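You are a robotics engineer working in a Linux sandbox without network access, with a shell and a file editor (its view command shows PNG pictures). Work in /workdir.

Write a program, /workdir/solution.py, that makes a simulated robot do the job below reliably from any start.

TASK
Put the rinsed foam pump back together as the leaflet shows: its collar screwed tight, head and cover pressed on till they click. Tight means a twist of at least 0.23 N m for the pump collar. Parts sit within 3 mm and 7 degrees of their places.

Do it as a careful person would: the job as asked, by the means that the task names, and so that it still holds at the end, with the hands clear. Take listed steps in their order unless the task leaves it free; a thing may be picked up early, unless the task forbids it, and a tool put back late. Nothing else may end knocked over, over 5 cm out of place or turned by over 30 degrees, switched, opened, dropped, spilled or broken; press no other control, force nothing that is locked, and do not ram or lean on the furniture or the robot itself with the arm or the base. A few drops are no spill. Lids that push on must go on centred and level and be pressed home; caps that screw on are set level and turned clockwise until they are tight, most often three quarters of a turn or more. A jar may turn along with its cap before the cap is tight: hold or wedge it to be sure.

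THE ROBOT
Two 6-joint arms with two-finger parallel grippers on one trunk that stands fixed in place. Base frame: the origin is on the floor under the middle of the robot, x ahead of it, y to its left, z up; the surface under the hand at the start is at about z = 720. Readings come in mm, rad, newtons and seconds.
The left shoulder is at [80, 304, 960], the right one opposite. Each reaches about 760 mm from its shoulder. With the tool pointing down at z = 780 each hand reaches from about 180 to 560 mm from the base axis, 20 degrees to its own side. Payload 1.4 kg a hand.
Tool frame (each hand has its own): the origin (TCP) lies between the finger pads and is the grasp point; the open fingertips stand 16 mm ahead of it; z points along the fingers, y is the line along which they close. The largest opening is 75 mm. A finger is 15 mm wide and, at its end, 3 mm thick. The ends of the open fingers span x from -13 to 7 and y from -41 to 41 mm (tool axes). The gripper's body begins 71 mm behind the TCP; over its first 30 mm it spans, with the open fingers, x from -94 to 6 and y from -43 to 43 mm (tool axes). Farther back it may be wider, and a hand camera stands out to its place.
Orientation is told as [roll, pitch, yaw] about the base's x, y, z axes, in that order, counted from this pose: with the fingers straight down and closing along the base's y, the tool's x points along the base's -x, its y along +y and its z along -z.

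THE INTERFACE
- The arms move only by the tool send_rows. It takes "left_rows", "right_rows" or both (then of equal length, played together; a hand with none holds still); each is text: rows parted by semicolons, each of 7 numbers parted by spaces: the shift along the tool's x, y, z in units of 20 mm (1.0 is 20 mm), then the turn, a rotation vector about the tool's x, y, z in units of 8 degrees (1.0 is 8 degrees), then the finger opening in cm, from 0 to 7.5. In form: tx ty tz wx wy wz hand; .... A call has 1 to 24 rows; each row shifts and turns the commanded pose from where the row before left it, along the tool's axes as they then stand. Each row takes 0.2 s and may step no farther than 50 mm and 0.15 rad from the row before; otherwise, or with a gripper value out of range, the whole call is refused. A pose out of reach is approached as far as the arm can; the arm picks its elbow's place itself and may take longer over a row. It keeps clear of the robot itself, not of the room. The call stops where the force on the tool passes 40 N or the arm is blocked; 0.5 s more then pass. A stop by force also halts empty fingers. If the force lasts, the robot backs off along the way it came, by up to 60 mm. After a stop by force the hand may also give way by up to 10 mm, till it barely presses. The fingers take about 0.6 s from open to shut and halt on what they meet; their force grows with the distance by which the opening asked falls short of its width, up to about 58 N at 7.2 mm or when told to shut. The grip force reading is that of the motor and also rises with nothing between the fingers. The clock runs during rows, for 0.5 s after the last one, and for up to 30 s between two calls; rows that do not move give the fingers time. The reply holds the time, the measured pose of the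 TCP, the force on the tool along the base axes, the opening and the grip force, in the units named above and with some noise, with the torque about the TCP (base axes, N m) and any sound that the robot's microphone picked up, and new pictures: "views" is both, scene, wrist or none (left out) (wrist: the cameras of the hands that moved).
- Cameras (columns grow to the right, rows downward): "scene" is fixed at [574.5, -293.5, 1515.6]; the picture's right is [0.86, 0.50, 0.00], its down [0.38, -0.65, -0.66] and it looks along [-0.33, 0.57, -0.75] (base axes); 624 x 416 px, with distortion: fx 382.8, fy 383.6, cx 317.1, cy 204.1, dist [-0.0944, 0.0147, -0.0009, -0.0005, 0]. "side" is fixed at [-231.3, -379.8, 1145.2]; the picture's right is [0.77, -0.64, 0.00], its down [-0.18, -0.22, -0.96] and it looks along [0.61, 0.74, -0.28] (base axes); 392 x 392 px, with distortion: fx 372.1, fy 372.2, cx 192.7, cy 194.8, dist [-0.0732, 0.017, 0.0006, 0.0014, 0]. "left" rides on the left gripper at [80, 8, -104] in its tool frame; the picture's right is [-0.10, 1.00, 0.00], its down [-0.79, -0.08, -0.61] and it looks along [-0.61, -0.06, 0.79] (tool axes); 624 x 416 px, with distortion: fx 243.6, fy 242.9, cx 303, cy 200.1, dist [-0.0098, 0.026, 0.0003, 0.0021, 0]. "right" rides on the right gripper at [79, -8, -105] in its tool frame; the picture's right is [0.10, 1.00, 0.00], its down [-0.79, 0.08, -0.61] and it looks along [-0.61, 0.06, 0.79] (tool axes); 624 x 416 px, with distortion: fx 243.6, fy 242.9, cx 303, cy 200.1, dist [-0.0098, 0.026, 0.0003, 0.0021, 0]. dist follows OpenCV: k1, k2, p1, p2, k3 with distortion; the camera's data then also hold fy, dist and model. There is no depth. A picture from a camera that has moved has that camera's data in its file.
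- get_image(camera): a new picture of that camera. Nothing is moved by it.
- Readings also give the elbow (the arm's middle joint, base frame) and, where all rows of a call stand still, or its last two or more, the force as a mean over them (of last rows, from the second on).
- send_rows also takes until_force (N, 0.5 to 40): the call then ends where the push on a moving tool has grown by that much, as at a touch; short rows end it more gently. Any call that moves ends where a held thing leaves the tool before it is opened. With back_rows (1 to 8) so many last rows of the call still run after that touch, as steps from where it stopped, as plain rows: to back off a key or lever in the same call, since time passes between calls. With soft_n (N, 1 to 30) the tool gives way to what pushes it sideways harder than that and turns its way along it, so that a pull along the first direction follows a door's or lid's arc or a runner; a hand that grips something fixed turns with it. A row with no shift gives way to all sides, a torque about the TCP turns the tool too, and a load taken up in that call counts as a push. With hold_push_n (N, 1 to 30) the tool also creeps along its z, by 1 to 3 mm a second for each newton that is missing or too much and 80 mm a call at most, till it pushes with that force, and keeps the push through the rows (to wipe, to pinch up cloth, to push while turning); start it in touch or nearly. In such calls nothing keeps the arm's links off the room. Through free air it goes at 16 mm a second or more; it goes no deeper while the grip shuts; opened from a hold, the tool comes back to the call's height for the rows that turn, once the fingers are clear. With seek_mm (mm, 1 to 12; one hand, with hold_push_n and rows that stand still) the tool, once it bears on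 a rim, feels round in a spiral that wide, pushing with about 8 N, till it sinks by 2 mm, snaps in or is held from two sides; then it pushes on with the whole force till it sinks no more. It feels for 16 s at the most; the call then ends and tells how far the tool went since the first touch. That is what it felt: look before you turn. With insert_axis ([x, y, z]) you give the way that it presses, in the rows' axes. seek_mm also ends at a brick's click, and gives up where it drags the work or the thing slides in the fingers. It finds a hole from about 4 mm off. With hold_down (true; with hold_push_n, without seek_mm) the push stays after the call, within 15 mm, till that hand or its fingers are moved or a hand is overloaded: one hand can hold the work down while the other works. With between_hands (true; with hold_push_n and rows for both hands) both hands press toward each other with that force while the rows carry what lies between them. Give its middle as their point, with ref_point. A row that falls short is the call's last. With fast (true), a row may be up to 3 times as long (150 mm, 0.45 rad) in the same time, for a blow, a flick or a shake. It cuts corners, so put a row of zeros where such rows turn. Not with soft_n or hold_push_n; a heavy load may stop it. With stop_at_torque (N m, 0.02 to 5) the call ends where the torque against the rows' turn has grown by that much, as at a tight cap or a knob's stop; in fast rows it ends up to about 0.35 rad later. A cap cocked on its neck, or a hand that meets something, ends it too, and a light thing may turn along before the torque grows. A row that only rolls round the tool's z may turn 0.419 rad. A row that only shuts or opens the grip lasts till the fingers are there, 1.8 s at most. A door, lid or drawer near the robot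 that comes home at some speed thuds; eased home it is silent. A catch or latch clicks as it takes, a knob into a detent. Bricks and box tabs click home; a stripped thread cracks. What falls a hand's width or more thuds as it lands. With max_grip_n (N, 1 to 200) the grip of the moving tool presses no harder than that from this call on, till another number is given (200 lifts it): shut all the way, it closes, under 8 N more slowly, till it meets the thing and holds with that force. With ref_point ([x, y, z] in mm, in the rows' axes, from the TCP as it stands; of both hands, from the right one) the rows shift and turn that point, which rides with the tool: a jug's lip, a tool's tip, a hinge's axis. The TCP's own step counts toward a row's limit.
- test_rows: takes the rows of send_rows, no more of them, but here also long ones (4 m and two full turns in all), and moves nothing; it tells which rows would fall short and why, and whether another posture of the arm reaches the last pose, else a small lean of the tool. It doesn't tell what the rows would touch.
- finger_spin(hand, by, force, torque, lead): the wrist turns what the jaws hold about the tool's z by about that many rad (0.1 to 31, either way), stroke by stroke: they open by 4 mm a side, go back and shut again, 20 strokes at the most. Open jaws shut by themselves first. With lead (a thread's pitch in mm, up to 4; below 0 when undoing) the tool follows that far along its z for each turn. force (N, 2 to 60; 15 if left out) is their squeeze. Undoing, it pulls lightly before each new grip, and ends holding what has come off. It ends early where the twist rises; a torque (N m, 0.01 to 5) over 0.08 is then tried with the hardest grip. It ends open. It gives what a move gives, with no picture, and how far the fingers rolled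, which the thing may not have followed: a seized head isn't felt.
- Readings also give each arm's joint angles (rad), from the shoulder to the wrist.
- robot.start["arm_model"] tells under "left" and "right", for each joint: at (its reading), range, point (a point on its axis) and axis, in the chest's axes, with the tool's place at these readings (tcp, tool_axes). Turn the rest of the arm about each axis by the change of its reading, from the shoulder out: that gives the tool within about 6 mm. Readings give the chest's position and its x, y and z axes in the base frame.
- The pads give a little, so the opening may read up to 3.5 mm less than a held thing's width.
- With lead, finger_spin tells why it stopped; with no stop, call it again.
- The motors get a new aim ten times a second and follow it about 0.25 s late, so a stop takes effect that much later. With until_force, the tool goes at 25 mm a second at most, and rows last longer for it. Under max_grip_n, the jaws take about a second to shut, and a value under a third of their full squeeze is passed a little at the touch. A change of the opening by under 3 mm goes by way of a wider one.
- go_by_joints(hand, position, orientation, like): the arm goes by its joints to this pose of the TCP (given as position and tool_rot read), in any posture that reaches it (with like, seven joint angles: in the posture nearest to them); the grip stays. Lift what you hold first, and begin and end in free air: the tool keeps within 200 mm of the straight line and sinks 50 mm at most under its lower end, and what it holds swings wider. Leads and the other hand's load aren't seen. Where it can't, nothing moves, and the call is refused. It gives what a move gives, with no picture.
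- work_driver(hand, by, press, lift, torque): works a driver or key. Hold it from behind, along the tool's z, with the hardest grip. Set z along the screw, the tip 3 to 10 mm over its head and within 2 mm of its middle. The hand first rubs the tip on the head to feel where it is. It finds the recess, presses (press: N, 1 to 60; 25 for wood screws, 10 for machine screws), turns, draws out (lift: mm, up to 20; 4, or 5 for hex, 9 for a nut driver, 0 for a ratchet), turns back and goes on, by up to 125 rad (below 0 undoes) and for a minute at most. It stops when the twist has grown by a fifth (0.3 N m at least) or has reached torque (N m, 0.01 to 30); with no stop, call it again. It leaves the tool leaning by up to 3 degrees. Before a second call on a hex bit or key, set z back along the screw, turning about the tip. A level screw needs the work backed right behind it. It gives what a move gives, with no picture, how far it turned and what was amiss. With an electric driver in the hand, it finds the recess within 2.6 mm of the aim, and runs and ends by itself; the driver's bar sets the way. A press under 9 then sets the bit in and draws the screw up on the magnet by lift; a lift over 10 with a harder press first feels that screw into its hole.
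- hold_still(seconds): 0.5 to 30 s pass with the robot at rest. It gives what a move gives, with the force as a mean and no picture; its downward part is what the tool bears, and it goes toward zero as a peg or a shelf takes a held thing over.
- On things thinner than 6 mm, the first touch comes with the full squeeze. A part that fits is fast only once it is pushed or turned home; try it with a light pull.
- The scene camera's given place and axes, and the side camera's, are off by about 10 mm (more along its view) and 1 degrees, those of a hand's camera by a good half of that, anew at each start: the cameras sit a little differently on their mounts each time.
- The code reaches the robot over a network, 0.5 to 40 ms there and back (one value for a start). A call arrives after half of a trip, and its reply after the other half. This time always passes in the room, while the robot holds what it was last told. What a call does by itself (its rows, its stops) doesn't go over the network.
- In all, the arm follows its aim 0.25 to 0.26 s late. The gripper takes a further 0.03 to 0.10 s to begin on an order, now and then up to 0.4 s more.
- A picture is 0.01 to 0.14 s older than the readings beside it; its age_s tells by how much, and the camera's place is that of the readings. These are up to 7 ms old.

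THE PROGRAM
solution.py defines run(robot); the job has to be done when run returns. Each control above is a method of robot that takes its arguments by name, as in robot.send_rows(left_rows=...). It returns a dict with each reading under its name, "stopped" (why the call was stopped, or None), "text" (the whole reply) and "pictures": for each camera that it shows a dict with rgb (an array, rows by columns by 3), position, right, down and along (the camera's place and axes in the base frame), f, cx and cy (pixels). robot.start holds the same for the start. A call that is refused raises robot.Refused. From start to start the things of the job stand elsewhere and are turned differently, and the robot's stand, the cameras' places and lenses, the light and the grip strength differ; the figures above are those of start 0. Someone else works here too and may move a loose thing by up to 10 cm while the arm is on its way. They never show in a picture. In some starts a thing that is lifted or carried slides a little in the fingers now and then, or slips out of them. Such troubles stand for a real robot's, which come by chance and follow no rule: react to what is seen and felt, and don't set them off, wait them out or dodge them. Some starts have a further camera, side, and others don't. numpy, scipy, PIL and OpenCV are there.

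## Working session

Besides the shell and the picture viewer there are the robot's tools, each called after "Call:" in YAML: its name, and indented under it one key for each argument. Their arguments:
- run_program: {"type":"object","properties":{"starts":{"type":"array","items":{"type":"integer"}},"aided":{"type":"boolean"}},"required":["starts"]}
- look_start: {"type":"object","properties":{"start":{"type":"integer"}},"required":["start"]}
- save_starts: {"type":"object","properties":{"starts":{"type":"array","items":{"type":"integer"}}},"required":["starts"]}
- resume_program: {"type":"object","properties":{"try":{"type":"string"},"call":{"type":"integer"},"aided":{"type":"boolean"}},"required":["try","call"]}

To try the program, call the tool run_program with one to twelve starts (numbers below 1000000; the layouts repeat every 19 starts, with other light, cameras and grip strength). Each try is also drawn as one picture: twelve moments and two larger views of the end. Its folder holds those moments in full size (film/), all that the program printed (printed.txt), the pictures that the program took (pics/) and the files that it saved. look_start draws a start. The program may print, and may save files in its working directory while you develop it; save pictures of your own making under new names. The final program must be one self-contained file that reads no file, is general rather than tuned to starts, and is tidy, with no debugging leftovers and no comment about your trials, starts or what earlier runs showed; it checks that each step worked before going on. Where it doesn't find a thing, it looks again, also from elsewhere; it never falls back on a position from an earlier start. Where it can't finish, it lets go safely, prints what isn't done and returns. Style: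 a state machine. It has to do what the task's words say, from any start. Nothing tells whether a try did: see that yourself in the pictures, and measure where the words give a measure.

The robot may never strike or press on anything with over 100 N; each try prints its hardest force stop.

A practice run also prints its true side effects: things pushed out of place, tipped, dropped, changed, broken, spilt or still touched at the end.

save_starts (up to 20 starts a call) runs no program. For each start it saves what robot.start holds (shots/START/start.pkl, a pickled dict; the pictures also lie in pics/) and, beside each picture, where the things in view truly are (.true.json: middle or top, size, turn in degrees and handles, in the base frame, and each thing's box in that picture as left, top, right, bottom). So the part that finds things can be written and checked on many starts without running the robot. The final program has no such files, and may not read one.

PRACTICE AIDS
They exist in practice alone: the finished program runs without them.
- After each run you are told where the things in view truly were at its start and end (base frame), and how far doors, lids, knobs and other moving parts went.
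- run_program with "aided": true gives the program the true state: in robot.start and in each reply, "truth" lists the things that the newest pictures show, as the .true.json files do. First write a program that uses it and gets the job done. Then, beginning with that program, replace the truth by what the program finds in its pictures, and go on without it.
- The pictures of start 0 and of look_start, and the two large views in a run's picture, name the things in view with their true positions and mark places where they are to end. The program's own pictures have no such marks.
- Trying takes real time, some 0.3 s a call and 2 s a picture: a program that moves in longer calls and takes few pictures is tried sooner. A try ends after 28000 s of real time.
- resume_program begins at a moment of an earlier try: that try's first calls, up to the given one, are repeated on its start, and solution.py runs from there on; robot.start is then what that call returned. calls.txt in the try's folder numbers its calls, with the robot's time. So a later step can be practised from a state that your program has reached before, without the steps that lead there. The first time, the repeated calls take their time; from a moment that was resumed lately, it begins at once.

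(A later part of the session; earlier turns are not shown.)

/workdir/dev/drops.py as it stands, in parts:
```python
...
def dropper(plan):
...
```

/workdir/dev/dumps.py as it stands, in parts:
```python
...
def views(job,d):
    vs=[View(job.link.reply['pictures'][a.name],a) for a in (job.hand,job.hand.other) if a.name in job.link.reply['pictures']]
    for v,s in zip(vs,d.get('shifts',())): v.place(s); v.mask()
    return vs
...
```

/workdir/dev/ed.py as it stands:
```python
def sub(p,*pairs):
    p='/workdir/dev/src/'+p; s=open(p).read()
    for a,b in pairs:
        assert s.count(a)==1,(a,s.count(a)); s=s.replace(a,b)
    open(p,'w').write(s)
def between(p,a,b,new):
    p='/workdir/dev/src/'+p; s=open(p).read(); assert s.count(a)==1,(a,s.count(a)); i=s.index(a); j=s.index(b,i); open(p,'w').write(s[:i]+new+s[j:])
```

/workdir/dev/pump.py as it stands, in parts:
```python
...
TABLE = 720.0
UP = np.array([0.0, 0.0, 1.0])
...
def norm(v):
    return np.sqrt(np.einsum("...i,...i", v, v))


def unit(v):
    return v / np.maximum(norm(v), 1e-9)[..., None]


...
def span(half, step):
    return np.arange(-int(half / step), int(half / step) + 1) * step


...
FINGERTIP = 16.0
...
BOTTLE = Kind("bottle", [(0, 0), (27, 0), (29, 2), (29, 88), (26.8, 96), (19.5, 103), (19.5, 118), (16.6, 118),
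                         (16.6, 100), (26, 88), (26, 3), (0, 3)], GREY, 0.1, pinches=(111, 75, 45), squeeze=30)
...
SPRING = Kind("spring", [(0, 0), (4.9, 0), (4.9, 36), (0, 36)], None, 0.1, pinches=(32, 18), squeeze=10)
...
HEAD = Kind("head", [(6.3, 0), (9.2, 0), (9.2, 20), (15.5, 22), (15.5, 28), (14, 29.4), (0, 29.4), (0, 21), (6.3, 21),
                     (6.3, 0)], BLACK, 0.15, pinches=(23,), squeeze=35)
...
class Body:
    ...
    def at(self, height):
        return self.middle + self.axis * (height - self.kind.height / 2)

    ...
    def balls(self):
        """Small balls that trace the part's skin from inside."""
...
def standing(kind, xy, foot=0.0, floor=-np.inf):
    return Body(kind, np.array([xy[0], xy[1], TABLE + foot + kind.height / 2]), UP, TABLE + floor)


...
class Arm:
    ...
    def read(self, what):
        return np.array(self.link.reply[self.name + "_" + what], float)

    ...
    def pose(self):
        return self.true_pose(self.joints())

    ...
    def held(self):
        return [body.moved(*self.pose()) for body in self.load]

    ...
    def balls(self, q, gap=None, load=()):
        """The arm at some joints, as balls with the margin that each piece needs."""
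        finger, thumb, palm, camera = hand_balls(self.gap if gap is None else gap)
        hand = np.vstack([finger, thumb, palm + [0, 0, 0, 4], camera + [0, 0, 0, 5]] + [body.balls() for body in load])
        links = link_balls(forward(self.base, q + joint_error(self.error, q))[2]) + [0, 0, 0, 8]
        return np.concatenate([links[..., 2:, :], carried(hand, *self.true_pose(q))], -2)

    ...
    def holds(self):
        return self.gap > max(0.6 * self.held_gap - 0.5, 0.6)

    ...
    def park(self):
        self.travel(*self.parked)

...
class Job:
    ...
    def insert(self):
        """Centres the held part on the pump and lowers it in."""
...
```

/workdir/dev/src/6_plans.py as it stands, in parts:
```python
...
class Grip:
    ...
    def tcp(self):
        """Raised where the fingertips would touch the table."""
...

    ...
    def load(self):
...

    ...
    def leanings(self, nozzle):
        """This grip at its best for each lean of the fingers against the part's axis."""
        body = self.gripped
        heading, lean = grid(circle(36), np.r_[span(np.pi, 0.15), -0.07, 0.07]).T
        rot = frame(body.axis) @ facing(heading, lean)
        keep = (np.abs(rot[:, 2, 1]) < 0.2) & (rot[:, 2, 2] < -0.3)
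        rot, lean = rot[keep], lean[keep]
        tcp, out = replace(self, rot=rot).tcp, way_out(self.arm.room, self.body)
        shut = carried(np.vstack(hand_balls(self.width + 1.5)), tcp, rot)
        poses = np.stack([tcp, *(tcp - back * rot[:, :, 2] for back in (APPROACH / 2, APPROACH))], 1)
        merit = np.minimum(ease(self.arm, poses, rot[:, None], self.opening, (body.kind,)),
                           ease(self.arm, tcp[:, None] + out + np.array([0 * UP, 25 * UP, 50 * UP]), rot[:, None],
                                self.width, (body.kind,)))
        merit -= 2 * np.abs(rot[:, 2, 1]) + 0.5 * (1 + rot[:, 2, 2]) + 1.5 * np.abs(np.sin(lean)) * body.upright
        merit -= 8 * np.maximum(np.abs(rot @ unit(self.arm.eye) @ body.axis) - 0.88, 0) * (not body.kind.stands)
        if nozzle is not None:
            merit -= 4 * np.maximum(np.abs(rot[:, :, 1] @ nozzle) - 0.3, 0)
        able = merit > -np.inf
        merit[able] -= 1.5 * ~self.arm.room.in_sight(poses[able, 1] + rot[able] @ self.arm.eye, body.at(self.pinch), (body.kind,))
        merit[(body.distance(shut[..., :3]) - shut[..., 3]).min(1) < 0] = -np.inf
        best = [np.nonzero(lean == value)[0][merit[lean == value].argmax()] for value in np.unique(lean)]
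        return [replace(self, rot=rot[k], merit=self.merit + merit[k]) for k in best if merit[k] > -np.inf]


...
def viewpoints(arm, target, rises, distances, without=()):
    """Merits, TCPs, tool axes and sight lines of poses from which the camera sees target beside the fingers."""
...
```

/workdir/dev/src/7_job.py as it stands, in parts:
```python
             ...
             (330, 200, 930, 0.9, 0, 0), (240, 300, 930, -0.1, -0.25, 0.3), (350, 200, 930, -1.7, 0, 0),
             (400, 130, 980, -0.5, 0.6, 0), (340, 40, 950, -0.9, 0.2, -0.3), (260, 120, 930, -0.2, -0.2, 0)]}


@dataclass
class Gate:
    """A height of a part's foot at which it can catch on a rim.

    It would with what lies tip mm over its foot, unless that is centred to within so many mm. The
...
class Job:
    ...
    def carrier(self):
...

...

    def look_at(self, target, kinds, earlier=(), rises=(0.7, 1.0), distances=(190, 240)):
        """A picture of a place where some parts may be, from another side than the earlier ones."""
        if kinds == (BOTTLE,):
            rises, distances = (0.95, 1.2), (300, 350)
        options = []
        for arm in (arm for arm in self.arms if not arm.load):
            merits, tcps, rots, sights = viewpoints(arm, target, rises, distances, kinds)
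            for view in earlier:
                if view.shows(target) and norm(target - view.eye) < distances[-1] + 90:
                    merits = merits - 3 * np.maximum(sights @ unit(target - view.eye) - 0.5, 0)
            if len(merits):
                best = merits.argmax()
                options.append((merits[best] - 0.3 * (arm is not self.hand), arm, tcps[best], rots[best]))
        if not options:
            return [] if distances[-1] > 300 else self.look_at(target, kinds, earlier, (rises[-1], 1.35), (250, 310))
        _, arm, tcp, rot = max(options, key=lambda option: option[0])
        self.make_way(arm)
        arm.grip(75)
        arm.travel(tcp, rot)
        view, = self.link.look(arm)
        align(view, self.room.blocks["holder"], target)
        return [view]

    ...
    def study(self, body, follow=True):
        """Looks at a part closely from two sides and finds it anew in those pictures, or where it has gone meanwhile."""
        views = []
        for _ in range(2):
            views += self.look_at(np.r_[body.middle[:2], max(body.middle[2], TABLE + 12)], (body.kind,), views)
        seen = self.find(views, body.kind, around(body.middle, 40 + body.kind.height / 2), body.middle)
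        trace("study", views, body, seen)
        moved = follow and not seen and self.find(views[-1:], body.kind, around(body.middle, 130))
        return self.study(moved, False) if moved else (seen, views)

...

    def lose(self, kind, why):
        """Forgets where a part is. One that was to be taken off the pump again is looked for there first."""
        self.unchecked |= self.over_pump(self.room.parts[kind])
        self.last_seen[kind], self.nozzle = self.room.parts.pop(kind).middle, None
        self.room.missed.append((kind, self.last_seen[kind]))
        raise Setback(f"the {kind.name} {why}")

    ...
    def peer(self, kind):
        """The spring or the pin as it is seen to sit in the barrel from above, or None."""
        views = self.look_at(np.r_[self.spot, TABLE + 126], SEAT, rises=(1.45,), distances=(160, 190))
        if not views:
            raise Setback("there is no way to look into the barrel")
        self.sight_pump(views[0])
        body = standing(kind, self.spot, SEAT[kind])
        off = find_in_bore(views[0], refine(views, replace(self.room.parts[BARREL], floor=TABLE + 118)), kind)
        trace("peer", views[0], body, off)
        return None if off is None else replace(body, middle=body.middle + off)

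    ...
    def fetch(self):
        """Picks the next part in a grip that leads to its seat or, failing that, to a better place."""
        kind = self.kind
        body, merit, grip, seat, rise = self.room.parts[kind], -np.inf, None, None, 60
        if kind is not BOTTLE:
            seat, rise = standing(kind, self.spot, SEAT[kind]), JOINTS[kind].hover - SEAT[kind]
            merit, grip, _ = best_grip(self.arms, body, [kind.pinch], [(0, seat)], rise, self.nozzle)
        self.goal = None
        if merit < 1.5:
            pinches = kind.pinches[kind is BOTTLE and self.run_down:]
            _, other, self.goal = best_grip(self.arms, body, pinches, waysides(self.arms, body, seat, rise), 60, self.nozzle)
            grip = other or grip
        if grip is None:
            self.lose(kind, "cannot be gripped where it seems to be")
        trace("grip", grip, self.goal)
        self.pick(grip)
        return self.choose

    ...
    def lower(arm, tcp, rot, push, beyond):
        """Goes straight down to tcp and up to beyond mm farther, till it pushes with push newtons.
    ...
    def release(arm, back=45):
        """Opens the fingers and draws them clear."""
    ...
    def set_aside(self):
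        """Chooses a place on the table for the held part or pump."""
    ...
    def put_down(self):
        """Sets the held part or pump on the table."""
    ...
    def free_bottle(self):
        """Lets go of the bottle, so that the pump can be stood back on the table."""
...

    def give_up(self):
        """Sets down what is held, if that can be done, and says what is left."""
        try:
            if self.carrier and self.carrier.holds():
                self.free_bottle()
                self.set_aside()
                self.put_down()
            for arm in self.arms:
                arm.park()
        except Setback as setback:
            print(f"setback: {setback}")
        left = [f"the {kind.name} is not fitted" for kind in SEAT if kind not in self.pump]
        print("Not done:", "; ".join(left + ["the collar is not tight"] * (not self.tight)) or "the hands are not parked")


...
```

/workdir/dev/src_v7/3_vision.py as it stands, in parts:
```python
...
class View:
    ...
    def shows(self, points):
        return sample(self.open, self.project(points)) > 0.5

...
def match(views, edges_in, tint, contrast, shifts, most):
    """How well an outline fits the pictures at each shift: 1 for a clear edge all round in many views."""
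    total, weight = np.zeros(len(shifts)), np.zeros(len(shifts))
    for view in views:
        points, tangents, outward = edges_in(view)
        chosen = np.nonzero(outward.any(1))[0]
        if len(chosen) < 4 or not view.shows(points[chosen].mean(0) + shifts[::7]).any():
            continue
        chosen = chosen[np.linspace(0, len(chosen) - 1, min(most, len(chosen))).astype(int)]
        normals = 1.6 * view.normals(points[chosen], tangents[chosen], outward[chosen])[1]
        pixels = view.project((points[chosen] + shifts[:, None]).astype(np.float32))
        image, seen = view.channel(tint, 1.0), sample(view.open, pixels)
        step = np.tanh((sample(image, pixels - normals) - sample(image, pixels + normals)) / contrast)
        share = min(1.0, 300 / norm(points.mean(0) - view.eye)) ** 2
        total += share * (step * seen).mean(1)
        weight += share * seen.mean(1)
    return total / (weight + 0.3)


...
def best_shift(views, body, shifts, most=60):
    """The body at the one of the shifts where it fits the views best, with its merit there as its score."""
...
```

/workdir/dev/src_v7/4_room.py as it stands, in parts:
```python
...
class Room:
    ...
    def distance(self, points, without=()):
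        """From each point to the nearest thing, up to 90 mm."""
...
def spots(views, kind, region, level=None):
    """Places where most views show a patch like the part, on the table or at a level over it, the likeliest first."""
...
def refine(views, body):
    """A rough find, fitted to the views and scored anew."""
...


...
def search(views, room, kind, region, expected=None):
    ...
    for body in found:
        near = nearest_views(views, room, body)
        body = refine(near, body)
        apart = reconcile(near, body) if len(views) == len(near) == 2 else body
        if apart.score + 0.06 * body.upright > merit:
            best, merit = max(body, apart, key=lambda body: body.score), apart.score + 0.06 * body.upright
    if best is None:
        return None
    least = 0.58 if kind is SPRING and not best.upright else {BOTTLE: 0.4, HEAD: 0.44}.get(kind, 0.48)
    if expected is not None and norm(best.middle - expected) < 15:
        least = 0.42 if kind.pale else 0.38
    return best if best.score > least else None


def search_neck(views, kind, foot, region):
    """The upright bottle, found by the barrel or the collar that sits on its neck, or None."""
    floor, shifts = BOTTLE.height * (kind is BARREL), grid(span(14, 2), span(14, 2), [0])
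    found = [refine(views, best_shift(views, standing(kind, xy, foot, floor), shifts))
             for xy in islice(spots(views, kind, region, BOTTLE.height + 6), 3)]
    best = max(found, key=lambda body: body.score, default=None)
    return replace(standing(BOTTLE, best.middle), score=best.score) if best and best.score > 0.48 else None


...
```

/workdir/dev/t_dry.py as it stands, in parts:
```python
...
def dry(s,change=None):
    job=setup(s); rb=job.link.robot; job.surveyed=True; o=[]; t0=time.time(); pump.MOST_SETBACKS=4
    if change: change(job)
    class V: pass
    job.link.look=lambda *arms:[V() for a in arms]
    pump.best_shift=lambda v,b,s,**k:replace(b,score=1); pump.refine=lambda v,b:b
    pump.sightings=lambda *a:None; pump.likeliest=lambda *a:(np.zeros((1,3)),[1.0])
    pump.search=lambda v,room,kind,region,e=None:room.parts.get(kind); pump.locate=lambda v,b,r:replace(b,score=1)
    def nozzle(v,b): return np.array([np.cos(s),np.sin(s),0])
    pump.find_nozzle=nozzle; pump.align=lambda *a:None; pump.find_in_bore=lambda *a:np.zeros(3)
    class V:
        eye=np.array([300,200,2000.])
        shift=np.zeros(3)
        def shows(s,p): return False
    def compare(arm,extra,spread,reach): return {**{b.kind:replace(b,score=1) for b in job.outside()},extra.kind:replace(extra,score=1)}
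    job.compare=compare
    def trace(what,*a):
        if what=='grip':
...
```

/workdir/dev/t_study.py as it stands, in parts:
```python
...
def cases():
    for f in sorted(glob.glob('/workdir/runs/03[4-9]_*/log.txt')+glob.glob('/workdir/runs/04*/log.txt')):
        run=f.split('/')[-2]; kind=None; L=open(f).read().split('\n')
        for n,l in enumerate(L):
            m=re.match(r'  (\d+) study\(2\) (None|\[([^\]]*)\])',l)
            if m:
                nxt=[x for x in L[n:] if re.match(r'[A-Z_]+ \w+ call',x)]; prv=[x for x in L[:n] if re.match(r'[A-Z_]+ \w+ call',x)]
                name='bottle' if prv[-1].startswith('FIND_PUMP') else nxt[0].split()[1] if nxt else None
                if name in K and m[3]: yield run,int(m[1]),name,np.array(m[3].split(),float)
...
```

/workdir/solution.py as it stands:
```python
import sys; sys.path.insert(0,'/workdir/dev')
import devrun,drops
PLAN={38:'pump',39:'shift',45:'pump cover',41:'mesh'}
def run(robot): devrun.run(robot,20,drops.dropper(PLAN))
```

```bash
cd /workdir/runs; grep -H -E "hunt bottle.* s0" 0[34]*/log.txt | awk '{print}' | sed 's/\/log.txt//; s/  */ /g' | grep -v 041_start39 | cut -c1-140 | head -30; grep -h -E "pick_bottle.*tilt[5-9][0-9]" */log.txt | head -5
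```

```text
038_start10: 002 hunt bottle at [570. -60.] [577.9 -53.9 778.6] s0.65 tilt0 T[-6.1 -2.9 -0.4] 0 T [584. -51. 779.]
038_start10: 006 hunt bottle at [570. -60.] [578.5 -54.6 778.5] s0.63 tilt0 T[-5.5 -3.6 -0.5] 0 T [584. -51. 779.]
038_start10: 010 hunt bottle at [570. -60.] [578.1 -54. 778.7] s0.64 tilt0 T[-5.9 -3. -0.3] 0 T [584. -51. 779.]
038_start10: 014 hunt bottle at [570. -60.] [577.8 -53.3 778.6] s0.64 tilt0 T[-6.2 -2.3 -0.4] 0 T [584. -51. 779.]
038_start10: 018 hunt bottle at [570. -60.] [577.9 -53.5 778.5] s0.67 tilt0 T[-6.1 -2.5 -0.5] 0 T [584. -51. 779.]
038_start10: 022 hunt bottle at [570. -60.] [578. -53.4 778.7] s0.64 tilt0 T[-6. -2.4 -0.3] 0 T [584. -51. 779.]
038_start10: 026 hunt bottle at [570. -60.] [578.4 -54.1 778.6] s0.65 tilt0 T[-5.6 -3.1 -0.4] 0 T [584. -51. 779.]
038_start10: 030 hunt bottle at [570. -60.] [578.7 -55.2 778.6] s0.64 tilt0 T[-5.3 -4.2 -0.4] 0 T [584. -51. 779.]
038_start10: 034 hunt bottle at [570. -60.] [578. -54.1 778.5] s0.65 tilt0 T[-6. -3.1 -0.5] 0 T [584. -51. 779.]
038_start6: 058 hunt bottle at [250. 380.] [214.2 351.3 779. ] s0.36 tilt0 T[-34.8 248.3 0. ] 0 T [249. 103. 779.]
038_start6: 068 hunt bottle at [270. 100.] [285.6 191.7 750.8] s0.35 tilt95 T[ 36.6 88.7 -28.2] 0 T [249. 103. 779.]
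040_start19: 003 hunt bottle at [310. 480.] [314.2 468.6 780.3] s0.65 tilt0 T[11.2 -1.4 1.3] 0 T [303. 470. 779.]
040_start20: 048 hunt bottle at [370. 240.] [542.3 168.9 748.4] s0.40 tilt91 T[171.3 -63.1 -30.6] 0 T [371. 232. 779.]
040_start20: 066 hunt bottle at [370. 240.] [538.8 168.9 750.8] s0.42 tilt92 T[167.8 -63.1 -28.2] 0 T [371. 232. 779.]
040_start20: 084 hunt bottle at [370. 240.] [542. 168.4 748.5] s0.44 tilt91 T[171. -63.6 -30.5] 0 T [371. 232. 779.]
040_start22: 003 hunt bottle at [430. 460.] [417.3 443.5 780.9] s0.65 tilt0 T[-2.7 -2.5 1.9] 0 T [420. 446. 779.]
041_start38: 042 hunt bottle at [310. 120.] [295.7 128.8 779. ] s0.57 tilt0 T[-0.3 -5.2 0. ] 0 T [296. 134. 779.]
041_start45: 048 hunt bottle at [270. 220.] [257.3 169.7 779. ] s0.59 tilt0 T[-1.7 -6.3 0. ] 0 T [259. 176. 779.]
041_start45: 053 hunt bottle at [190. 180.] [254.5 168.8 779. ] s0.71 tilt0 T[-4.5 -7.2 0. ] 0 T [259. 176. 779.]
041_start45: 058 hunt bottle at [210. 100.] [253.9 169.1 779. ] s0.70 tilt0 T[-5.1 -6.9 0. ] 0 T [259. 176. 779.]
041_start45: 063 hunt bottle at [250. 80.] [253.6 169.2 779. ] s0.71 tilt0 T[-5.4 -6.8 0. ] 0 T [259. 176. 779.]
041_start45: 070 hunt bottle at [230. 280.] [253.4 286.9 749.9] s0.41 tilt90 T[ -5.6 110.9 -29.1] 0 T [259. 176. 779.]
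041_start45: 087 hunt bottle at [230. 280.] [255. 165.6 779. ] s0.46 tilt0 T[ -4. -10.4 -0. ] 0 T [259. 176. 779.]
041_start45: 092 hunt bottle at [170. 200.] [193.5 78.7 779.1] s0.54 tilt0 T[-65.5 -97.3 0.1] 0 T [259. 176. 779.]
041_start45: 108 hunt bottle at [230. 280.] [256. 166.7 779. ] s0.48 tilt0 T[-3. -9.3 -0. ] 0 T [259. 176. 779.]
041_start45: 115 hunt bottle at [230. 280.] [255.2 166.2 779. ] s0.47 tilt0 T[-3.8 -9.8 0. ] 0 T [259. 176. 779.]
041_start45: 122 hunt bottle at [230. 280.] [255.2 166.7 779.1] s0.47 tilt0 T[-3.8 -9.3 0.1] 0 T [259. 176. 779.]
041_start45: 127 hunt bottle at [170. 200.] [193.4 79.3 779.1] s0.53 tilt0 T[-65.6 -96.7 0.1] 0 T [259. 176. 779.]
```

```bash
cd /workdir/dev; cat > e1.py <<'E'
from ed import *
sub('6_plans.py',
('''        merit[(body.distance(shut[..., :3]) - shut[..., 3]).min(1) < 0] = -np.inf
''','''        core = (body.at(self.pinch + span(4, 2)[:, None]) - tcp[:, None]) @ rot
        merit[~((np.abs(core[..., 0]) < 6) & (core[..., 2] < FINGERTIP - 1)).any(1)] = -np.inf
        merit[(body.distance(shut[..., :3]) - shut[..., 3]).min(1) < 0] = -np.inf
'''))
sub('3_vision.py',
('''not view.shows(points[chosen].mean(0) + shifts[::7]).any():''','''not view.shows(points[chosen[::len(chosen) // 3], None] + shifts[::11]).any():'''))
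sub('4_room.py',
('''    found = [refine(views, best_shift(views, standing(kind, xy, foot, floor), shifts))
             for xy in islice(spots(views, kind, region, BOTTLE.height + 6), 3)]
''','''    found = [refine([view], best_shift([view], standing(kind, xy, foot, floor), shifts))
             for view in views[-2:] for xy in islice(spots([view], kind, region, BOTTLE.height + 6), 3)]
'''),
('''    least = 0.58 if kind is SPRING and not best.upright else {BOTTLE: 0.4, HEAD: 0.44}.get(kind, 0.48)
''','''    least = ({BOTTLE: 0.4, HEAD: 0.44} if best.upright else {SPRING: 0.58, HEAD: 0.44}).get(kind, 0.48)
'''))
sub('7_job.py',
('''        if kinds == (BOTTLE,):
            rises, distances = (0.95, 1.2), (300, 350)
        options = []
        for arm in (arm for arm in self.arms if not arm.load):
            merits, tcps, rots, sights = viewpoints(arm, target, rises, distances, kinds)
''','''        if kinds == (BOTTLE,) and rises == (0.7, 1.0):
            rises, distances = (0.95, 1.2), (300, 350)
        options = []
        for arm in (arm for arm in self.arms if not arm.load):
            merits, tcps, rots, sights = viewpoints(arm, target, rises, distances, kinds)
'''))
E
python3 e1.py; sh build.sh; cat > e1.py <<'E'
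from t_cage import *
job,d=load('041_start39',22); room=job.room; print([k.name for k in room.parts],[bool(a.load) for a in job.arms])
room.clutter=126
for z in (14,59,100):
  for rises,dist in (((0.95,1.2),(300,350)),((0.5,0.7),(300,350)),((0.7,1.0),(240,300)),((0.55,1.35),(250,310,380))):
    print(z,rises,dist,[len(viewpoints(a,np.array([353,250,720+z]),rises,dist,(BOTTLE,))[0]) for a in job.arms])
E
python3 e1.py
```

```text
['collar', 'mesh', 'head', 'cover'] [True, False]
14 (0.95, 1.2) (300, 350) [345, 0]
14 (0.5, 0.7) (300, 350) [58, 59]
14 (0.7, 1.0) (240, 300) [110, 18]
14 (0.55, 1.35) (250, 310, 380) [211, 41]
59 (0.95, 1.2) (300, 350) [351, 0]
59 (0.5, 0.7) (300, 350) [138, 127]
59 (0.7, 1.0) (240, 300) [224, 44]
59 (0.55, 1.35) (250, 310, 380) [297, 87]
100 (0.95, 1.2) (300, 350) [276, 0]
100 (0.5, 0.7) (300, 350) [144, 119]
100 (0.7, 1.0) (240, 300) [304, 37]
100 (0.55, 1.35) (250, 310, 380) [283, 97]
```

```bash
cd /workdir/dev; cat > e1.py <<'E'
from ed import *
between('7_job.py','    def look_at(self','        _, arm, tcp, rot = max(options',
'''    def look_at(self, target, kinds, earlier=(), ranges=None):
        """A picture of a place where some parts may be, from another side than the earlier ones."""
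        options = []
        for rises, distances in ranges or (FROM_AFAR if kinds == (BOTTLE,) else FROM_NEAR):
            for arm in (arm for arm in self.arms if not arm.load):
                merits, tcps, rots, sights = viewpoints(arm, target, rises, distances, kinds)
                for view in earlier:
                    if view.shows(target) and norm(target - view.eye) < distances[-1] + 90:
                        merits = merits - 3 * np.maximum(sights @ unit(target - view.eye) - 0.5, 0)
                if len(merits):
                    best = merits.argmax()
                    options.append((merits[best] - 0.3 * (arm is not self.hand), arm, tcps[best], rots[best]))
            if options:
                break
        else:
            return []
''')
sub('7_job.py',
('''SEAT, rises=(1.45,), distances=(160, 190))''','''SEAT, ranges=FROM_ABOVE)'''),
('''(260, 120, 930, -0.2, -0.2, 0)]}
''','''(260, 120, 930, -0.2, -0.2, 0)]}

# Slopes and lengths of sight lines for a closer look: those preferred, then those that will do.
FROM_NEAR = ((0.7, 1.0), (190, 240)), ((0.55, 1.0, 1.35), (250, 310))
FROM_AFAR = ((0.95, 1.2), (300, 350)), ((0.55, 0.75), (260, 320))
FROM_ABOVE = ((1.45,), (160, 190)), ((1.35, 1.45), (250, 310))
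'''),
('''        views = []
        for _ in range(2):
            views += self.look_at(np.r_[body.middle[:2], max(body.middle[2], TABLE + 12)], (body.kind,), views)
''','''        views, level = [], TABLE + 100 if body.kind in self.pump and body.upright else max(body.middle[2], TABLE + 12)
        for _ in range(2):
            views += self.look_at(np.r_[body.middle[:2], level], (body.kind,), views)
'''),
('''        if grip is None:
            self.lose(kind, "cannot be gripped where it seems to be")
''','''        if grip is None:
            self.lose(kind, "cannot be gripped where it seems to be", doubt=False)
'''),
('''    def lose(self, kind, why):
        """Forgets where a part is. One that was to be taken off the pump again is looked for there first."""''',
'''    def lose(self, kind, why, doubt=True):
        """Forgets where a part is. One that was to be taken off the pump again is looked for there first."""'''),
('''        self.room.missed.append((kind, self.last_seen[kind]))
''','''        self.room.missed += [(kind, self.last_seen[kind])] * doubt
'''))
between('7_job.py','    def give_up(self)','        left = [f"the',
'''    def give_up(self):
        """Sets down what is held, parks the hands, and says what is left."""
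        self.room.clutter, self.setbacks = 0.0, 0
        for steps in [(self.free_bottle, self.set_aside, self.put_down)] * 3 + [(self.let_go,), (self.park,)]:
            try:
                for step in steps:
                    if step == self.park or self.carrier and self.carrier.holds():
                        step()
            except Setback as setback:
                print(f"setback: {setback}")
''')
E
grep -n "def finish" -A 22 src/7_job.py | head -5
```

```text
755:    def finish(self):
756-        for arm in self.arms:
757-            arm.park()
758-        print("The pump is assembled.")
759-
```

```bash
cd /workdir/dev; python3 - <<'E'
s=open('e1.py').read(); i=s.index("between('7_job.py','    def give_up")
s=s[:i]+'''between('7_job.py','    def finish(self)','        left = [f"the',
\'\'\'    def park(self):
        for arm in self.arms:
            arm.park()

    def finish(self):
        self.park()
        print("The pump is assembled.")

    def stow(self):
        if self.carrier and self.carrier.holds():
            self.free_bottle()
            self.set_aside()
            self.put_down()

    def let_go(self):
        """Lowers what is still held straight down till it rests, and opens the fingers."""
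        if arm := self.carrier:
            tcp, rot = arm.pose()
            if arm.holds():
                self.lower(arm, tcp + (TABLE - arm.held()[-1].balls()[:, 2].min()) * UP, rot, 3, 5)
            self.release(arm)

    def give_up(self):
        """Sets down what is held, parks the hands, and says what is left."""
        self.room.clutter = 0.0
        for step in (self.stow, self.stow, self.stow, self.let_go, self.park):
            try:
                step()
            except Setback as setback:
                print(f"setback: {setback}")
\'\'\')
'''
open('e1.py','w').write(s)
E
python3 e1.py; sh build.sh; sed -i 's/pump.find_nozzle=nozzle;/pump.search_neck=lambda *a:None; pump.find_nozzle=nozzle;/' t_dry.py; time sh both.sh t_dry.py
```

```text
0 bot:l p75 o22 a0 l0.1 m1.5 SHIFT | at[250.  80.] | at[300. 150.] | cov:l p33 o22 a0 l0.6 m0.9 | OK calls 346 t32
1 bar:l p110 o22 a0 l1.2 m0.8 | at[348. 245.] | at[250. 110.] | OK calls 331 t33
2 at[385. 214.] | at[350. 160.] | hea:l p23 o22 a0 l0.3 m1.3 | N OK calls 338 t28
3 bot:l p111 o22 a0 l0.1 m1.9 SHIFT | at[250. 120.] | at[330.  90.] | N OK calls 341 t33
4 bar:l p60 o22 a0 l1.6 m1.6 SHIFT | at[226. 233.] | col:l p9 o22 a0 l0.5 m1.0 | at[400. 140.] | OK calls 355 t36
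5 at[256. 228.] | col:l p9 o22 a0 l0.6 m0.7 | at[250.  60.] | N OK calls 332 t27
6 bot:l p111 o22 a0 l0.1 m1.9 SHIFT | bar:l p60 o22 a0 l1.5 m1.2 SHIFT | at[250.  90.] | at[330. 170.] | OK calls 368 t36
7 at[258. 106.] | at[350. 120.] | N OK calls 324 t34
8 bot:l p111 o22 a0 l0.1 m1.6 SHIFT | bar:l p110 o22 a0 l1.9 m1.9 SHIFT | at[410. 130.] | at[440. 100.] | OK calls 366 t31
9 bot:l p111 o22 a0 l0.0 m2.0 SHIFT | bar:l p88 o22 a0 l1.5 m1.5 SHIFT | at[290.  80.] | at[260.  70.] | N OK calls 380 t34
10 bot:l p111 o22 a0 l0.9 m0.6 SHIFT | bar:l p110 o22 a0 l1.2 m1.0 | at[280.  10.] | spr:l p32 o22 a-3 l1.8 m0.1 SHIFT | at[300. 180.] | hea:l p23 o22 a0 l0.4 m1.3 | hea:l p23 o22 a0 l0.0 m1.3 | N OK calls 381 t43
11 bot:l p111 o22 a0 l0.0 m1.9 SHIFT | bar:l p110 o22 a0 l1.3 m1.3 | at[420. 140.] | spr:l p32 o22 a0 l0.3 m0.6 | at[340. 140.] | OK calls 344 t39
12 bot:l p45 o22 a0 l0.4 m1.1 SHIFT | bar:l p88 o22 a0 l1.8 m-0.2 SHIFT | at[270. 150.] | at[260. 150.] | hea:l p23 o22 a0 l0.2 m0.9 | N OK calls 374 t43
13 at[231. 226.] | at[330. 150.] | hea:l p23 o22 a0 l0.0 m-0.6 SHIFT | N OK calls 343 t36
14 at[338. 202.] | spr:l p32 o22 a0 l0.0 m-1.8 | at[320. 160.] | OK calls 336 t31
15 bot:l p111 o22 a0 l0.0 m1.6 SHIFT | at[340. 220.] | mes:l p18 o22 a0 l0.3 m0.6 | at[330. 150.] | N OK calls 355 t28
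16 bar:l p88 o22 a0 l1.6 m1.6 SHIFT | at[384. 243.] | at[330. 130.] | hea:l p23 o22 a0 l0.5 m1.0 | cov:l p33 o22 a0 l0.5 m1.0 | N OK calls 371 t37
17 bot:l p111 o22 a0 l0.0 m2.0 SHIFT | at[250. 170.] | at[330. 180.] | OK calls 346 t25
18 at[317. 222.] | col:l p9 o22 a0 l0.5 m1.0 | at[250. 220.] | hea:l p23 o22 a0 l0.3 m1.2 | N OK calls 339 t27
real	5m31.621s
user	10m37.858s
sys	0m2.789s
```

```bash
cd /workdir/dev; cat final.py; cp /workdir/solution.py /workdir/dev/wrapper.py; python3 final.py; wc -l /workdir/solution.py; grep -n "trace" /workdir/solution.py
```

```text
"""Writes the single-file program without the tracing."""
import re,ast,sys
s=open('/workdir/dev/pump.py').read()
s=s.replace('def trace(*what):\n    pass\n\n\n','')
s=re.sub(r'^ *trace\(.*\)\n','',s,flags=re.M)
assert not re.search(r'\btrace\(',s); ast.parse(s)
open(sys.argv[1] if len(sys.argv)>1 else '/workdir/solution.py','w').write(s); print(len(s.splitlines()),'lines')
2396 lines
2396 /workdir/solution.py
247:            self.known_edges[key] = self.trace_edges(spot, distance / 100)
250:    def trace_edges(self, eye, step):
347:        """Small balls that trace the part's skin from inside."""
```

Call:
run_program:
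  starts: [57]

```text
start 57: the program ran to its end; ended at 885 s after 564 calls; force stops 0; side effects: none; picture: runs/042_start57/film.png
truly, at the start (base frame, mm): pump bottle middle [304.0, 473.0, 779.0], turned -115.0 degrees; pump barrel middle [323.0, 160.0, 732.0], turned 41.0 degrees; pump spring middle [424.0, 113.0, 738.0], turned -70.0 degrees; valve pin middle [326.0, 352.0, 748.0], turned -91.0 degrees; pump piston middle [365.0, 242.0, 743.0], turned 177.0 degrees; foam mesh middle [466.0, 169.0, 730.0], turned 177.0 degrees; pump collar middle [322.0, -2.0, 735.0], turned 162.0 degrees; pump head middle [410.0, 204.0, 734.0], turned 0.0 degrees; pump cover middle [468.0, -52.0, 747.0], turned 143.0 degrees; filter housing middle [305.0, -145.0, 785.0], turned -90.0 degrees; parts holder middle [371.0, 351.0, 762.0], turned -91.0 degrees; filter housing middle [393.0, -145.0, 785.0], turned -90.0 degrees; filter housing middle [481.0, -145.0, 785.0], turned -90.0 degrees; sediment cartridge middle [305.0, -240.0, 777.0], turned -90.0 degrees; drip grid middle [227.0, -200.0, 733.0], turned -90.0 degrees; carbon cartridge middle [393.0, -240.0, 777.0], turned -90.0 degrees
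truly, at the end (base frame, mm): pump bottle middle [293.0, 162.0, 779.0], turned 141.0 degrees; pump spring middle [292.0, 162.0, 800.0], turned 113.0 degrees; pump piston middle [292.0, 162.0, 844.0], turned 42.0 degrees; foam mesh middle [293.0, 163.0, 868.0], turned 140.0 degrees; pump collar middle [293.0, 162.0, 841.0], turned -180.0 degrees; pump head middle [290.0, 161.0, 872.0], turned -61.0 degrees; pump cover middle [293.0, 162.0, 867.0], turned 162.0 degrees; sediment cartridge middle [305.0, -240.0, 777.0], turned -90.0 degrees; carbon cartridge middle [393.0, -240.0, 777.0], turned -90.0 degrees; filter housing middle [305.0, -145.0, 785.0], turned -90.0 degrees; seal ring middle [245.0, -352.0, 734.0], turned -90.0 degrees; filter housing middle [393.0, -145.0, 785.0], turned -90.0 degrees; parts holder middle [371.0, 351.0, 762.0], turned -90.0 degrees; drip grid middle [227.0, -200.0, 733.0], turned -90.0 degrees; seal ring middle [245.0, -440.0, 734.0], turned -90.0 degrees; seal rest middle [245.0, -440.0, 726.0], turned -90.0 degrees
setback: the cover is not where it was
The pump is assembled.
```

```bash
cd /workdir; cp solution.py dev/fallback_042.py; cat > dev/wrapper.py <<'E'
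import sys; sys.path.insert(0,'/workdir/dev')
import devrun,drops
PLAN={}
def run(robot): devrun.run(robot,20,drops.dropper(PLAN))
E
cp dev/wrapper.py solution.py
```

```text
(no output)
```

Call:
run_program:
  starts: [67,58,59,60,61,62,63]
  aided: true

```text
start 67: the program ran to its end; ended at 1001 s after 579 calls; force stops 0; side effects: none; picture: runs/043_start67/film.png
truly, at the start (base frame, mm): pump bottle middle [584.0, -51.0, 779.0], turned 134.0 degrees; pump barrel middle [464.0, 211.0, 732.0], turned 149.0 degrees; pump spring middle [254.0, 305.0, 727.0], turned 94.0 degrees; valve pin middle [340.0, 318.0, 748.0], turned -90.0 degrees; pump piston middle [405.0, 460.0, 743.0], turned 52.0 degrees; foam mesh middle [421.0, 224.0, 730.0], turned 170.0 degrees; pump collar middle [322.0, 138.0, 735.0], turned 121.0 degrees; pump head middle [503.0, 11.0, 734.0], turned -92.0 degrees; pump cover middle [401.0, 85.0, 747.0], turned -93.0 degrees; filter housing middle [355.0, -145.0, 785.0], turned -90.0 degrees; parts holder middle [385.0, 318.0, 762.0], turned -90.0 degrees; filter housing middle [443.0, -145.0, 785.0], turned -90.0 degrees; drip grid middle [277.0, -200.0, 733.0], turned -90.0 degrees; sediment cartridge middle [355.0, -240.0, 777.0], turned -90.0 degrees; carbon cartridge middle [443.0, -240.0, 777.0], turned -90.0 degrees; filter housing middle [531.0, -145.0, 785.0], turned -90.0 degrees
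truly, at the end (base frame, mm): pump bottle middle [321.0, 190.0, 779.0], turned 10.0 degrees; pump barrel middle [320.0, 189.0, 789.0], turned -179.0 degrees; pump spring middle [321.0, 188.0, 800.0], turned -53.0 degrees; pump piston middle [321.0, 189.0, 844.0], turned 9.0 degrees; foam mesh middle [321.0, 189.0, 868.0], turned -131.0 degrees; pump collar middle [321.0, 190.0, 841.0], turned -140.0 degrees; pump head middle [318.0, 190.0, 872.0], turned -112.0 degrees; pump cover middle [321.0, 190.0, 867.0], turned -91.0 degrees; sediment cartridge middle [355.0, -240.0, 777.0], turned -90.0 degrees; seal ring middle [295.0, -352.0, 734.0], turned -90.0 degrees; filter housing middle [355.0, -145.0, 785.0], turned -90.0 degrees; seal ring middle [295.0, -440.0, 734.0], turned -90.0 degrees; drip grid middle [277.0, -200.0, 733.0], turned -90.0 degrees; carbon cartridge middle [443.0, -240.0, 777.0], turned -90.0 degrees; parts holder middle [384.0, 308.0, 762.0], turned -87.0 degrees; seal rest middle [295.0, -440.0, 726.0], turned -90.0 degrees
The pump is assembled.
END calls 579 pics 108 real 1644 cpu 149 setbacks 0 MB 347

start 58: the program ran to its end; ended at 853 s after 516 calls; force stops 0; side effects: none; picture: runs/043_start58/film.png
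truly, at the start (base frame, mm): pump bottle middle [359.0, 243.0, 779.0], turned 179.0 degrees; pump barrel middle [485.0, 110.0, 732.0], turned 159.0 degrees; pump spring middle [446.0, 186.0, 738.0], turned 9.0 degrees; valve pin middle [269.0, 320.0, 748.0], turned -90.0 degrees; pump piston middle [222.0, 76.0, 743.0], turned 68.0 degrees; foam mesh middle [460.0, 220.0, 730.0], turned 6.0 degrees; pump collar middle [343.0, 1.0, 735.0], turned -54.0 degrees; pump head middle [243.0, 224.0, 734.0], turned -130.0 degrees; pump cover middle [385.0, 134.0, 747.0], turned 10.0 degrees; filter housing middle [305.0, -145.0, 785.0], turned -90.0 degrees; parts holder middle [314.0, 320.0, 762.0], turned -90.0 degrees; filter housing middle [393.0, -145.0, 785.0], turned -90.0 degrees; sediment cartridge middle [305.0, -240.0, 777.0], turned -90.0 degrees; filter housing middle [481.0, -145.0, 785.0], turned -90.0 degrees; drip grid middle [227.0, -200.0, 733.0], turned -90.0 degrees; carbon cartridge middle [393.0, -240.0, 777.0], turned -90.0 degrees
truly, at the end (base frame, mm): pump bottle middle [259.0, 107.0, 779.0], turned 64.0 degrees; pump barrel middle [259.0, 106.0, 789.0], turned -46.0 degrees; pump spring middle [259.0, 106.0, 800.0], turned -131.0 degrees; foam mesh middle [259.0, 106.0, 868.0], turned -81.0 degrees; pump collar middle [259.0, 107.0, 841.0], turned 1.0 degrees; pump head middle [257.0, 104.0, 872.0], turned -40.0 degrees; pump cover middle [259.0, 107.0, 867.0], turned 40.0 degrees; sediment cartridge middle [305.0, -240.0, 777.0], turned -90.0 degrees; seal ring middle [245.0, -352.0, 734.0], turned -90.0 degrees; parts holder middle [320.0, 323.0, 762.0], turned -90.0 degrees; carbon cartridge middle [393.0, -240.0, 777.0], turned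 -90.0 degrees; filter housing middle [305.0, -145.0, 785.0], turned -90.0 degrees; seal ring middle [245.0, -440.0, 734.0], turned -90.0 degrees; drip grid middle [227.0, -200.0, 733.0], turned -90.0 degrees; seal rest middle [245.0, -440.0, 726.0], turned -90.0 degrees; filter housing middle [393.0, -145.0, 785.0], turned -90.0 degrees
setback: the head's nozzle would be between the fingers
The pump is assembled.
END calls 516 pics 98 real 1466 cpu 115 setbacks 1 MB 347

start 59: the program ran to its end; ended at 833 s after 495 calls; force stops 0; side effects: none; picture: runs/043_start59/film.png
truly, at the start (base frame, mm): pump bottle middle [386.0, 217.0, 779.0], turned 45.0 degrees; pump barrel middle [270.0, 161.0, 732.0], turned 179.0 degrees; pump spring middle [469.0, 184.0, 738.0], turned 3.0 degrees; valve pin middle [350.0, 364.0, 748.0], turned -80.0 degrees; pump piston middle [472.0, 104.0, 743.0], turned 70.0 degrees; foam mesh middle [485.0, 232.0, 730.0], turned -112.0 degrees; pump collar middle [388.0, 67.0, 735.0], turned 160.0 degrees; pump head middle [334.0, -25.0, 734.0], turned -24.0 degrees; pump cover middle [260.0, 59.0, 747.0], turned 68.0 degrees; filter housing middle [305.0, -145.0, 785.0], turned -90.0 degrees; filter housing middle [393.0, -145.0, 785.0], turned -90.0 degrees; parts holder middle [394.0, 372.0, 762.0], turned -80.0 degrees; sediment cartridge middle [305.0, -240.0, 777.0], turned -90.0 degrees; filter housing middle [481.0, -145.0, 785.0], turned -90.0 degrees; drip grid middle [227.0, -200.0, 733.0], turned -90.0 degrees; carbon cartridge middle [393.0, -240.0, 777.0], turned -90.0 degrees
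truly, at the end (base frame, mm): pump bottle middle [350.0, 165.0, 779.0], turned -79.0 degrees; pump barrel middle [349.0, 165.0, 789.0], turned -135.0 degrees; pump spring middle [348.0, 165.0, 800.0], turned -57.0 degrees; pump piston middle [349.0, 165.0, 844.0], turned -134.0 degrees; foam mesh middle [349.0, 165.0, 868.0], turned 8.0 degrees; pump collar middle [350.0, 165.0, 841.0], turned 170.0 degrees; pump head middle [348.0, 162.0, 872.0], turned -16.0 degrees; pump cover middle [350.0, 165.0, 867.0], turned 108.0 degrees; sediment cartridge middle [305.0, -240.0, 777.0], turned -90.0 degrees; seal ring middle [245.0, -352.0, 734.0], turned -90.0 degrees; carbon cartridge middle [393.0, -240.0, 777.0], turned -90.0 degrees; filter housing middle [305.0, -145.0, 785.0], turned -90.0 degrees; seal ring middle [245.0, -440.0, 734.0], turned -90.0 degrees; drip grid middle [227.0, -200.0, 733.0], turned -90.0 degrees; filter housing middle [393.0, -145.0, 785.0], turned -90.0 degrees; seal rest middle [245.0, -440.0, 726.0], turned -90.0 degrees
The pump is assembled.
END calls 495 pics 93 real 1363 cpu 110 setbacks 0 MB 346

start 60: the program ran to its end; ended at 893 s after 531 calls; force stops 0; side effects: none; picture: runs/043_start60/film.png
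truly, at the start (base frame, mm): pump bottle middle [427.0, 452.0, 779.0], turned -139.0 degrees; pump barrel middle [541.0, 239.0, 732.0], turned -7.0 degrees; pump spring middle [343.0, 97.0, 738.0], turned 104.0 degrees; valve pin middle [311.0, 307.0, 748.0], turned -87.0 degrees; pump piston middle [517.0, 68.0, 743.0], turned -177.0 degrees; foam mesh middle [450.0, 241.0, 730.0], turned 119.0 degrees; pump collar middle [435.0, 172.0, 735.0], turned 77.0 degrees; pump head middle [438.0, 9.0, 734.0], turned 53.0 degrees; pump cover middle [328.0, 214.0, 747.0], turned -112.0 degrees; filter housing middle [355.0, -145.0, 785.0], turned -90.0 degrees; parts holder middle [356.0, 310.0, 762.0], turned -87.0 degrees; filter housing middle [443.0, -145.0, 785.0], turned -90.0 degrees; drip grid middle [277.0, -200.0, 733.0], turned -90.0 degrees; sediment cartridge middle [355.0, -240.0, 777.0], turned -90.0 degrees; filter housing middle [531.0, -145.0, 785.0], turned -90.0 degrees; carbon cartridge middle [443.0, -240.0, 777.0], turned -90.0 degrees
truly, at the end (base frame, mm): pump bottle middle [322.0, 101.0, 779.0], turned 138.0 degrees; pump barrel middle [321.0, 101.0, 789.0], turned 10.0 degrees; pump spring middle [320.0, 100.0, 800.0], turned 58.0 degrees; pump piston middle [321.0, 101.0, 844.0], turned 14.0 degrees; pump collar middle [322.0, 101.0, 841.0], turned 168.0 degrees; pump head middle [321.0, 98.0, 872.0], turned 2.0 degrees; pump cover middle [322.0, 101.0, 867.0], turned -131.0 degrees; sediment cartridge middle [355.0, -240.0, 777.0], turned -90.0 degrees; seal ring middle [295.0, -352.0, 734.0], turned -90.0 degrees; filter housing middle [355.0, -145.0, 785.0], turned -90.0 degrees; parts holder middle [378.0, 320.0, 762.0], turned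 -89.0 degrees; seal ring middle [295.0, -440.0, 734.0], turned -90.0 degrees; carbon cartridge middle [443.0, -240.0, 777.0], turned -90.0 degrees; drip grid middle [277.0, -200.0, 733.0], turned -90.0 degrees; seal rest middle [295.0, -440.0, 726.0], turned -90.0 degrees; filter housing middle [443.0, -145.0, 785.0], turned -90.0 degrees
The pump is assembled.
END calls 531 pics 101 real 1482 cpu 125 setbacks 0 MB 340

start 61: the program ran to its end; ended at 1017 s after 653 calls; force stops 0; side effects: none; picture: runs/043_start61/film.png
truly, at the start (base frame, mm): pump bottle middle [234.0, 232.0, 779.0], turned -176.0 degrees; pump barrel middle [430.0, 410.0, 732.0], turned 62.0 degrees; pump spring middle [266.0, 386.0, 738.0], turned -112.0 degrees; valve pin middle [270.0, 335.0, 748.0], turned -90.0 degrees; pump piston middle [395.0, 119.0, 743.0], turned 121.0 degrees; foam mesh middle [248.0, 47.0, 730.0], turned 60.0 degrees; pump collar middle [386.0, -51.0, 735.0], turned 79.0 degrees; pump head middle [327.0, 222.0, 734.0], turned 25.0 degrees; pump cover middle [306.0, 74.0, 747.0], turned -24.0 degrees; parts holder middle [315.0, 335.0, 762.0], turned -90.0 degrees; filter housing middle [255.0, -145.0, 785.0], turned -90.0 degrees; filter housing middle [343.0, -145.0, 785.0], turned -90.0 degrees; filter housing middle [431.0, -145.0, 785.0], turned -90.0 degrees; sediment cartridge middle [255.0, -240.0, 777.0], turned -90.0 degrees; carbon cartridge middle [343.0, -240.0, 777.0], turned -90.0 degrees; leaflet middle [589.0, 220.0, 853.0], turned -90.0 degrees
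truly, at the end (base frame, mm): pump bottle middle [400.0, 150.0, 779.0], turned -43.0 degrees; pump barrel middle [400.0, 150.0, 789.0], turned 167.0 degrees; pump collar middle [400.0, 150.0, 841.0], turned 14.0 degrees; pump head middle [397.0, 150.0, 872.0], turned -71.0 degrees; pump cover middle [400.0, 150.0, 867.0], turned 16.0 degrees; sediment cartridge middle [255.0, -240.0, 777.0], turned -90.0 degrees; carbon cartridge middle [343.0, -240.0, 777.0], turned -90.0 degrees; parts holder middle [315.0, 335.0, 762.0], turned -90.0 degrees; filter housing middle [255.0, -145.0, 785.0], turned -90.0 degrees; seal ring middle [195.0, -352.0, 734.0], turned -90.0 degrees; filter housing middle [343.0, -145.0, 785.0], turned -90.0 degrees; ceramic cartridge middle [431.0, -240.0, 777.0], turned -90.0 degrees; seal ring middle [195.0, -440.0, 734.0], turned -90.0 degrees; water filter base middle [360.0, -440.0, 750.0], turned -90.0 degrees; seal rest middle [195.0, -440.0, 726.0], turned -90.0 degrees; drip grid middle [177.0, -200.0, 733.0], turned -90.0 degrees
setback: the barrel does not go in
The pump is assembled.
END calls 653 pics 117 real 1694 cpu 128 setbacks 1 MB 345

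start 62: the program ran to its end; ended at 940 s after 520 calls; force stops 0; side effects: none; picture: runs/043_start62/film.png
truly, at the start (base frame, mm): pump bottle middle [270.0, 229.0, 779.0], turned 5.0 degrees; pump barrel middle [377.0, 280.0, 734.0], turned 44.0 degrees; pump spring middle [412.0, 426.0, 738.0], turned 44.0 degrees; valve pin middle [267.0, 331.0, 748.0], turned -87.0 degrees; pump piston middle [431.0, 77.0, 743.0], turned 46.0 degrees; foam mesh middle [492.0, 165.0, 730.0], turned -135.0 degrees; pump collar middle [385.0, -60.0, 735.0], turned -146.0 degrees; pump head middle [409.0, 19.0, 734.0], turned 38.0 degrees; pump cover middle [369.0, 153.0, 747.0], turned 101.0 degrees; sediment cartridge middle [305.0, -240.0, 777.0], turned -90.0 degrees; carbon cartridge middle [393.0, -240.0, 777.0], turned -90.0 degrees; seal ring middle [245.0, -352.0, 734.0], turned -90.0 degrees; seal ring middle [245.0, -440.0, 734.0], turned -90.0 degrees; parts holder middle [312.0, 333.0, 762.0], turned -87.0 degrees; seal rest middle [245.0, -440.0, 726.0], turned -90.0 degrees; water filter base middle [410.0, -440.0, 750.0], turned -90.0 degrees
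truly, at the end (base frame, mm): pump bottle middle [263.0, 74.0, 779.0], turned -52.0 degrees; pump barrel middle [263.0, 74.0, 789.0], turned -53.0 degrees; pump spring middle [263.0, 73.0, 800.0], turned 15.0 degrees; pump piston middle [263.0, 74.0, 844.0], turned -18.0 degrees; foam mesh middle [264.0, 74.0, 868.0], turned -20.0 degrees; pump collar middle [263.0, 74.0, 841.0], turned -11.0 degrees; pump head middle [264.0, 71.0, 872.0], turned 27.0 degrees; pump cover middle [438.0, 212.0, 747.0], turned 102.0 degrees; sediment cartridge middle [305.0, -240.0, 777.0], turned -90.0 degrees; carbon cartridge middle [393.0, -240.0, 777.0], turned -90.0 degrees; parts holder middle [312.0, 333.0, 762.0], turned -87.0 degrees; seal ring middle [245.0, -352.0, 734.0], turned -90.0 degrees; filter housing middle [305.0, -145.0, 785.0], turned -90.0 degrees; seal ring middle [245.0, -440.0, 734.0], turned -90.0 degrees; filter housing middle [393.0, -145.0, 785.0], turned -90.0 degrees; drip grid middle [227.0, -200.0, 733.0], turned -90.0 degrees
setback: the cover is not where it was
setback: the cover is nowhere to be seen
The pump is assembled.
END calls 520 pics 102 real 1562 cpu 155 setbacks 7 MB 369

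start 63: the program ran to its end; ended at 1061 s after 652 calls; force stops 0; side effects: none; picture: runs/043_start63/film.png
truly, at the start (base frame, mm): pump bottle middle [354.0, 456.0, 779.0], turned 85.0 degrees; pump barrel middle [504.0, 267.0, 732.0], turned 159.0 degrees; pump spring middle [306.0, 152.0, 738.0], turned 48.0 degrees; valve pin middle [320.0, 335.0, 748.0], turned -90.0 degrees; pump piston middle [439.0, 2.0, 743.0], turned 41.0 degrees; foam mesh middle [411.0, 252.0, 730.0], turned -80.0 degrees; pump collar middle [294.0, 224.0, 735.0], turned 142.0 degrees; pump head middle [328.0, 74.0, 734.0], turned -124.0 degrees; pump cover middle [463.0, 150.0, 747.0], turned 127.0 degrees; filter housing middle [305.0, -145.0, 785.0], turned -90.0 degrees; parts holder middle [365.0, 335.0, 762.0], turned -90.0 degrees; filter housing middle [393.0, -145.0, 785.0], turned -90.0 degrees; sediment cartridge middle [305.0, -240.0, 777.0], turned -90.0 degrees; filter housing middle [481.0, -145.0, 785.0], turned -90.0 degrees; drip grid middle [227.0, -200.0, 733.0], turned -90.0 degrees; carbon cartridge middle [393.0, -240.0, 777.0], turned -90.0 degrees
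truly, at the end (base frame, mm): pump bottle middle [308.0, 181.0, 779.0], turned 180.0 degrees; pump barrel middle [308.0, 181.0, 789.0], turned -170.0 degrees; pump spring middle [308.0, 180.0, 800.0], turned -73.0 degrees; valve pin middle [307.0, 180.0, 815.0], turned -39.0 degrees; pump piston middle [308.0, 181.0, 844.0], turned 161.0 degrees; foam mesh middle [308.0, 181.0, 868.0], turned -10.0 degrees; pump collar middle [308.0, 181.0, 841.0], turned -20.0 degrees; pump head middle [305.0, 181.0, 872.0], turned -103.0 degrees; pump cover middle [308.0, 181.0, 867.0], turned -133.0 degrees; sediment cartridge middle [305.0, -240.0, 777.0], turned -90.0 degrees; seal ring middle [245.0, -352.0, 734.0], turned -90.0 degrees; carbon cartridge middle [393.0, -240.0, 777.0], turned -90.0 degrees; filter housing middle [305.0, -145.0, 785.0], turned -90.0 degrees; drip grid middle [227.0, -200.0, 733.0], turned -90.0 degrees; seal ring middle [245.0, -440.0, 734.0], turned -90.0 degrees; parts holder middle [362.0, 331.0, 762.0], turned -88.0 degrees
setback: the barrel left the fingers
The pump is assembled.
END calls 652 pics 114 real 1675 cpu 143 setbacks 1 MB 343
```

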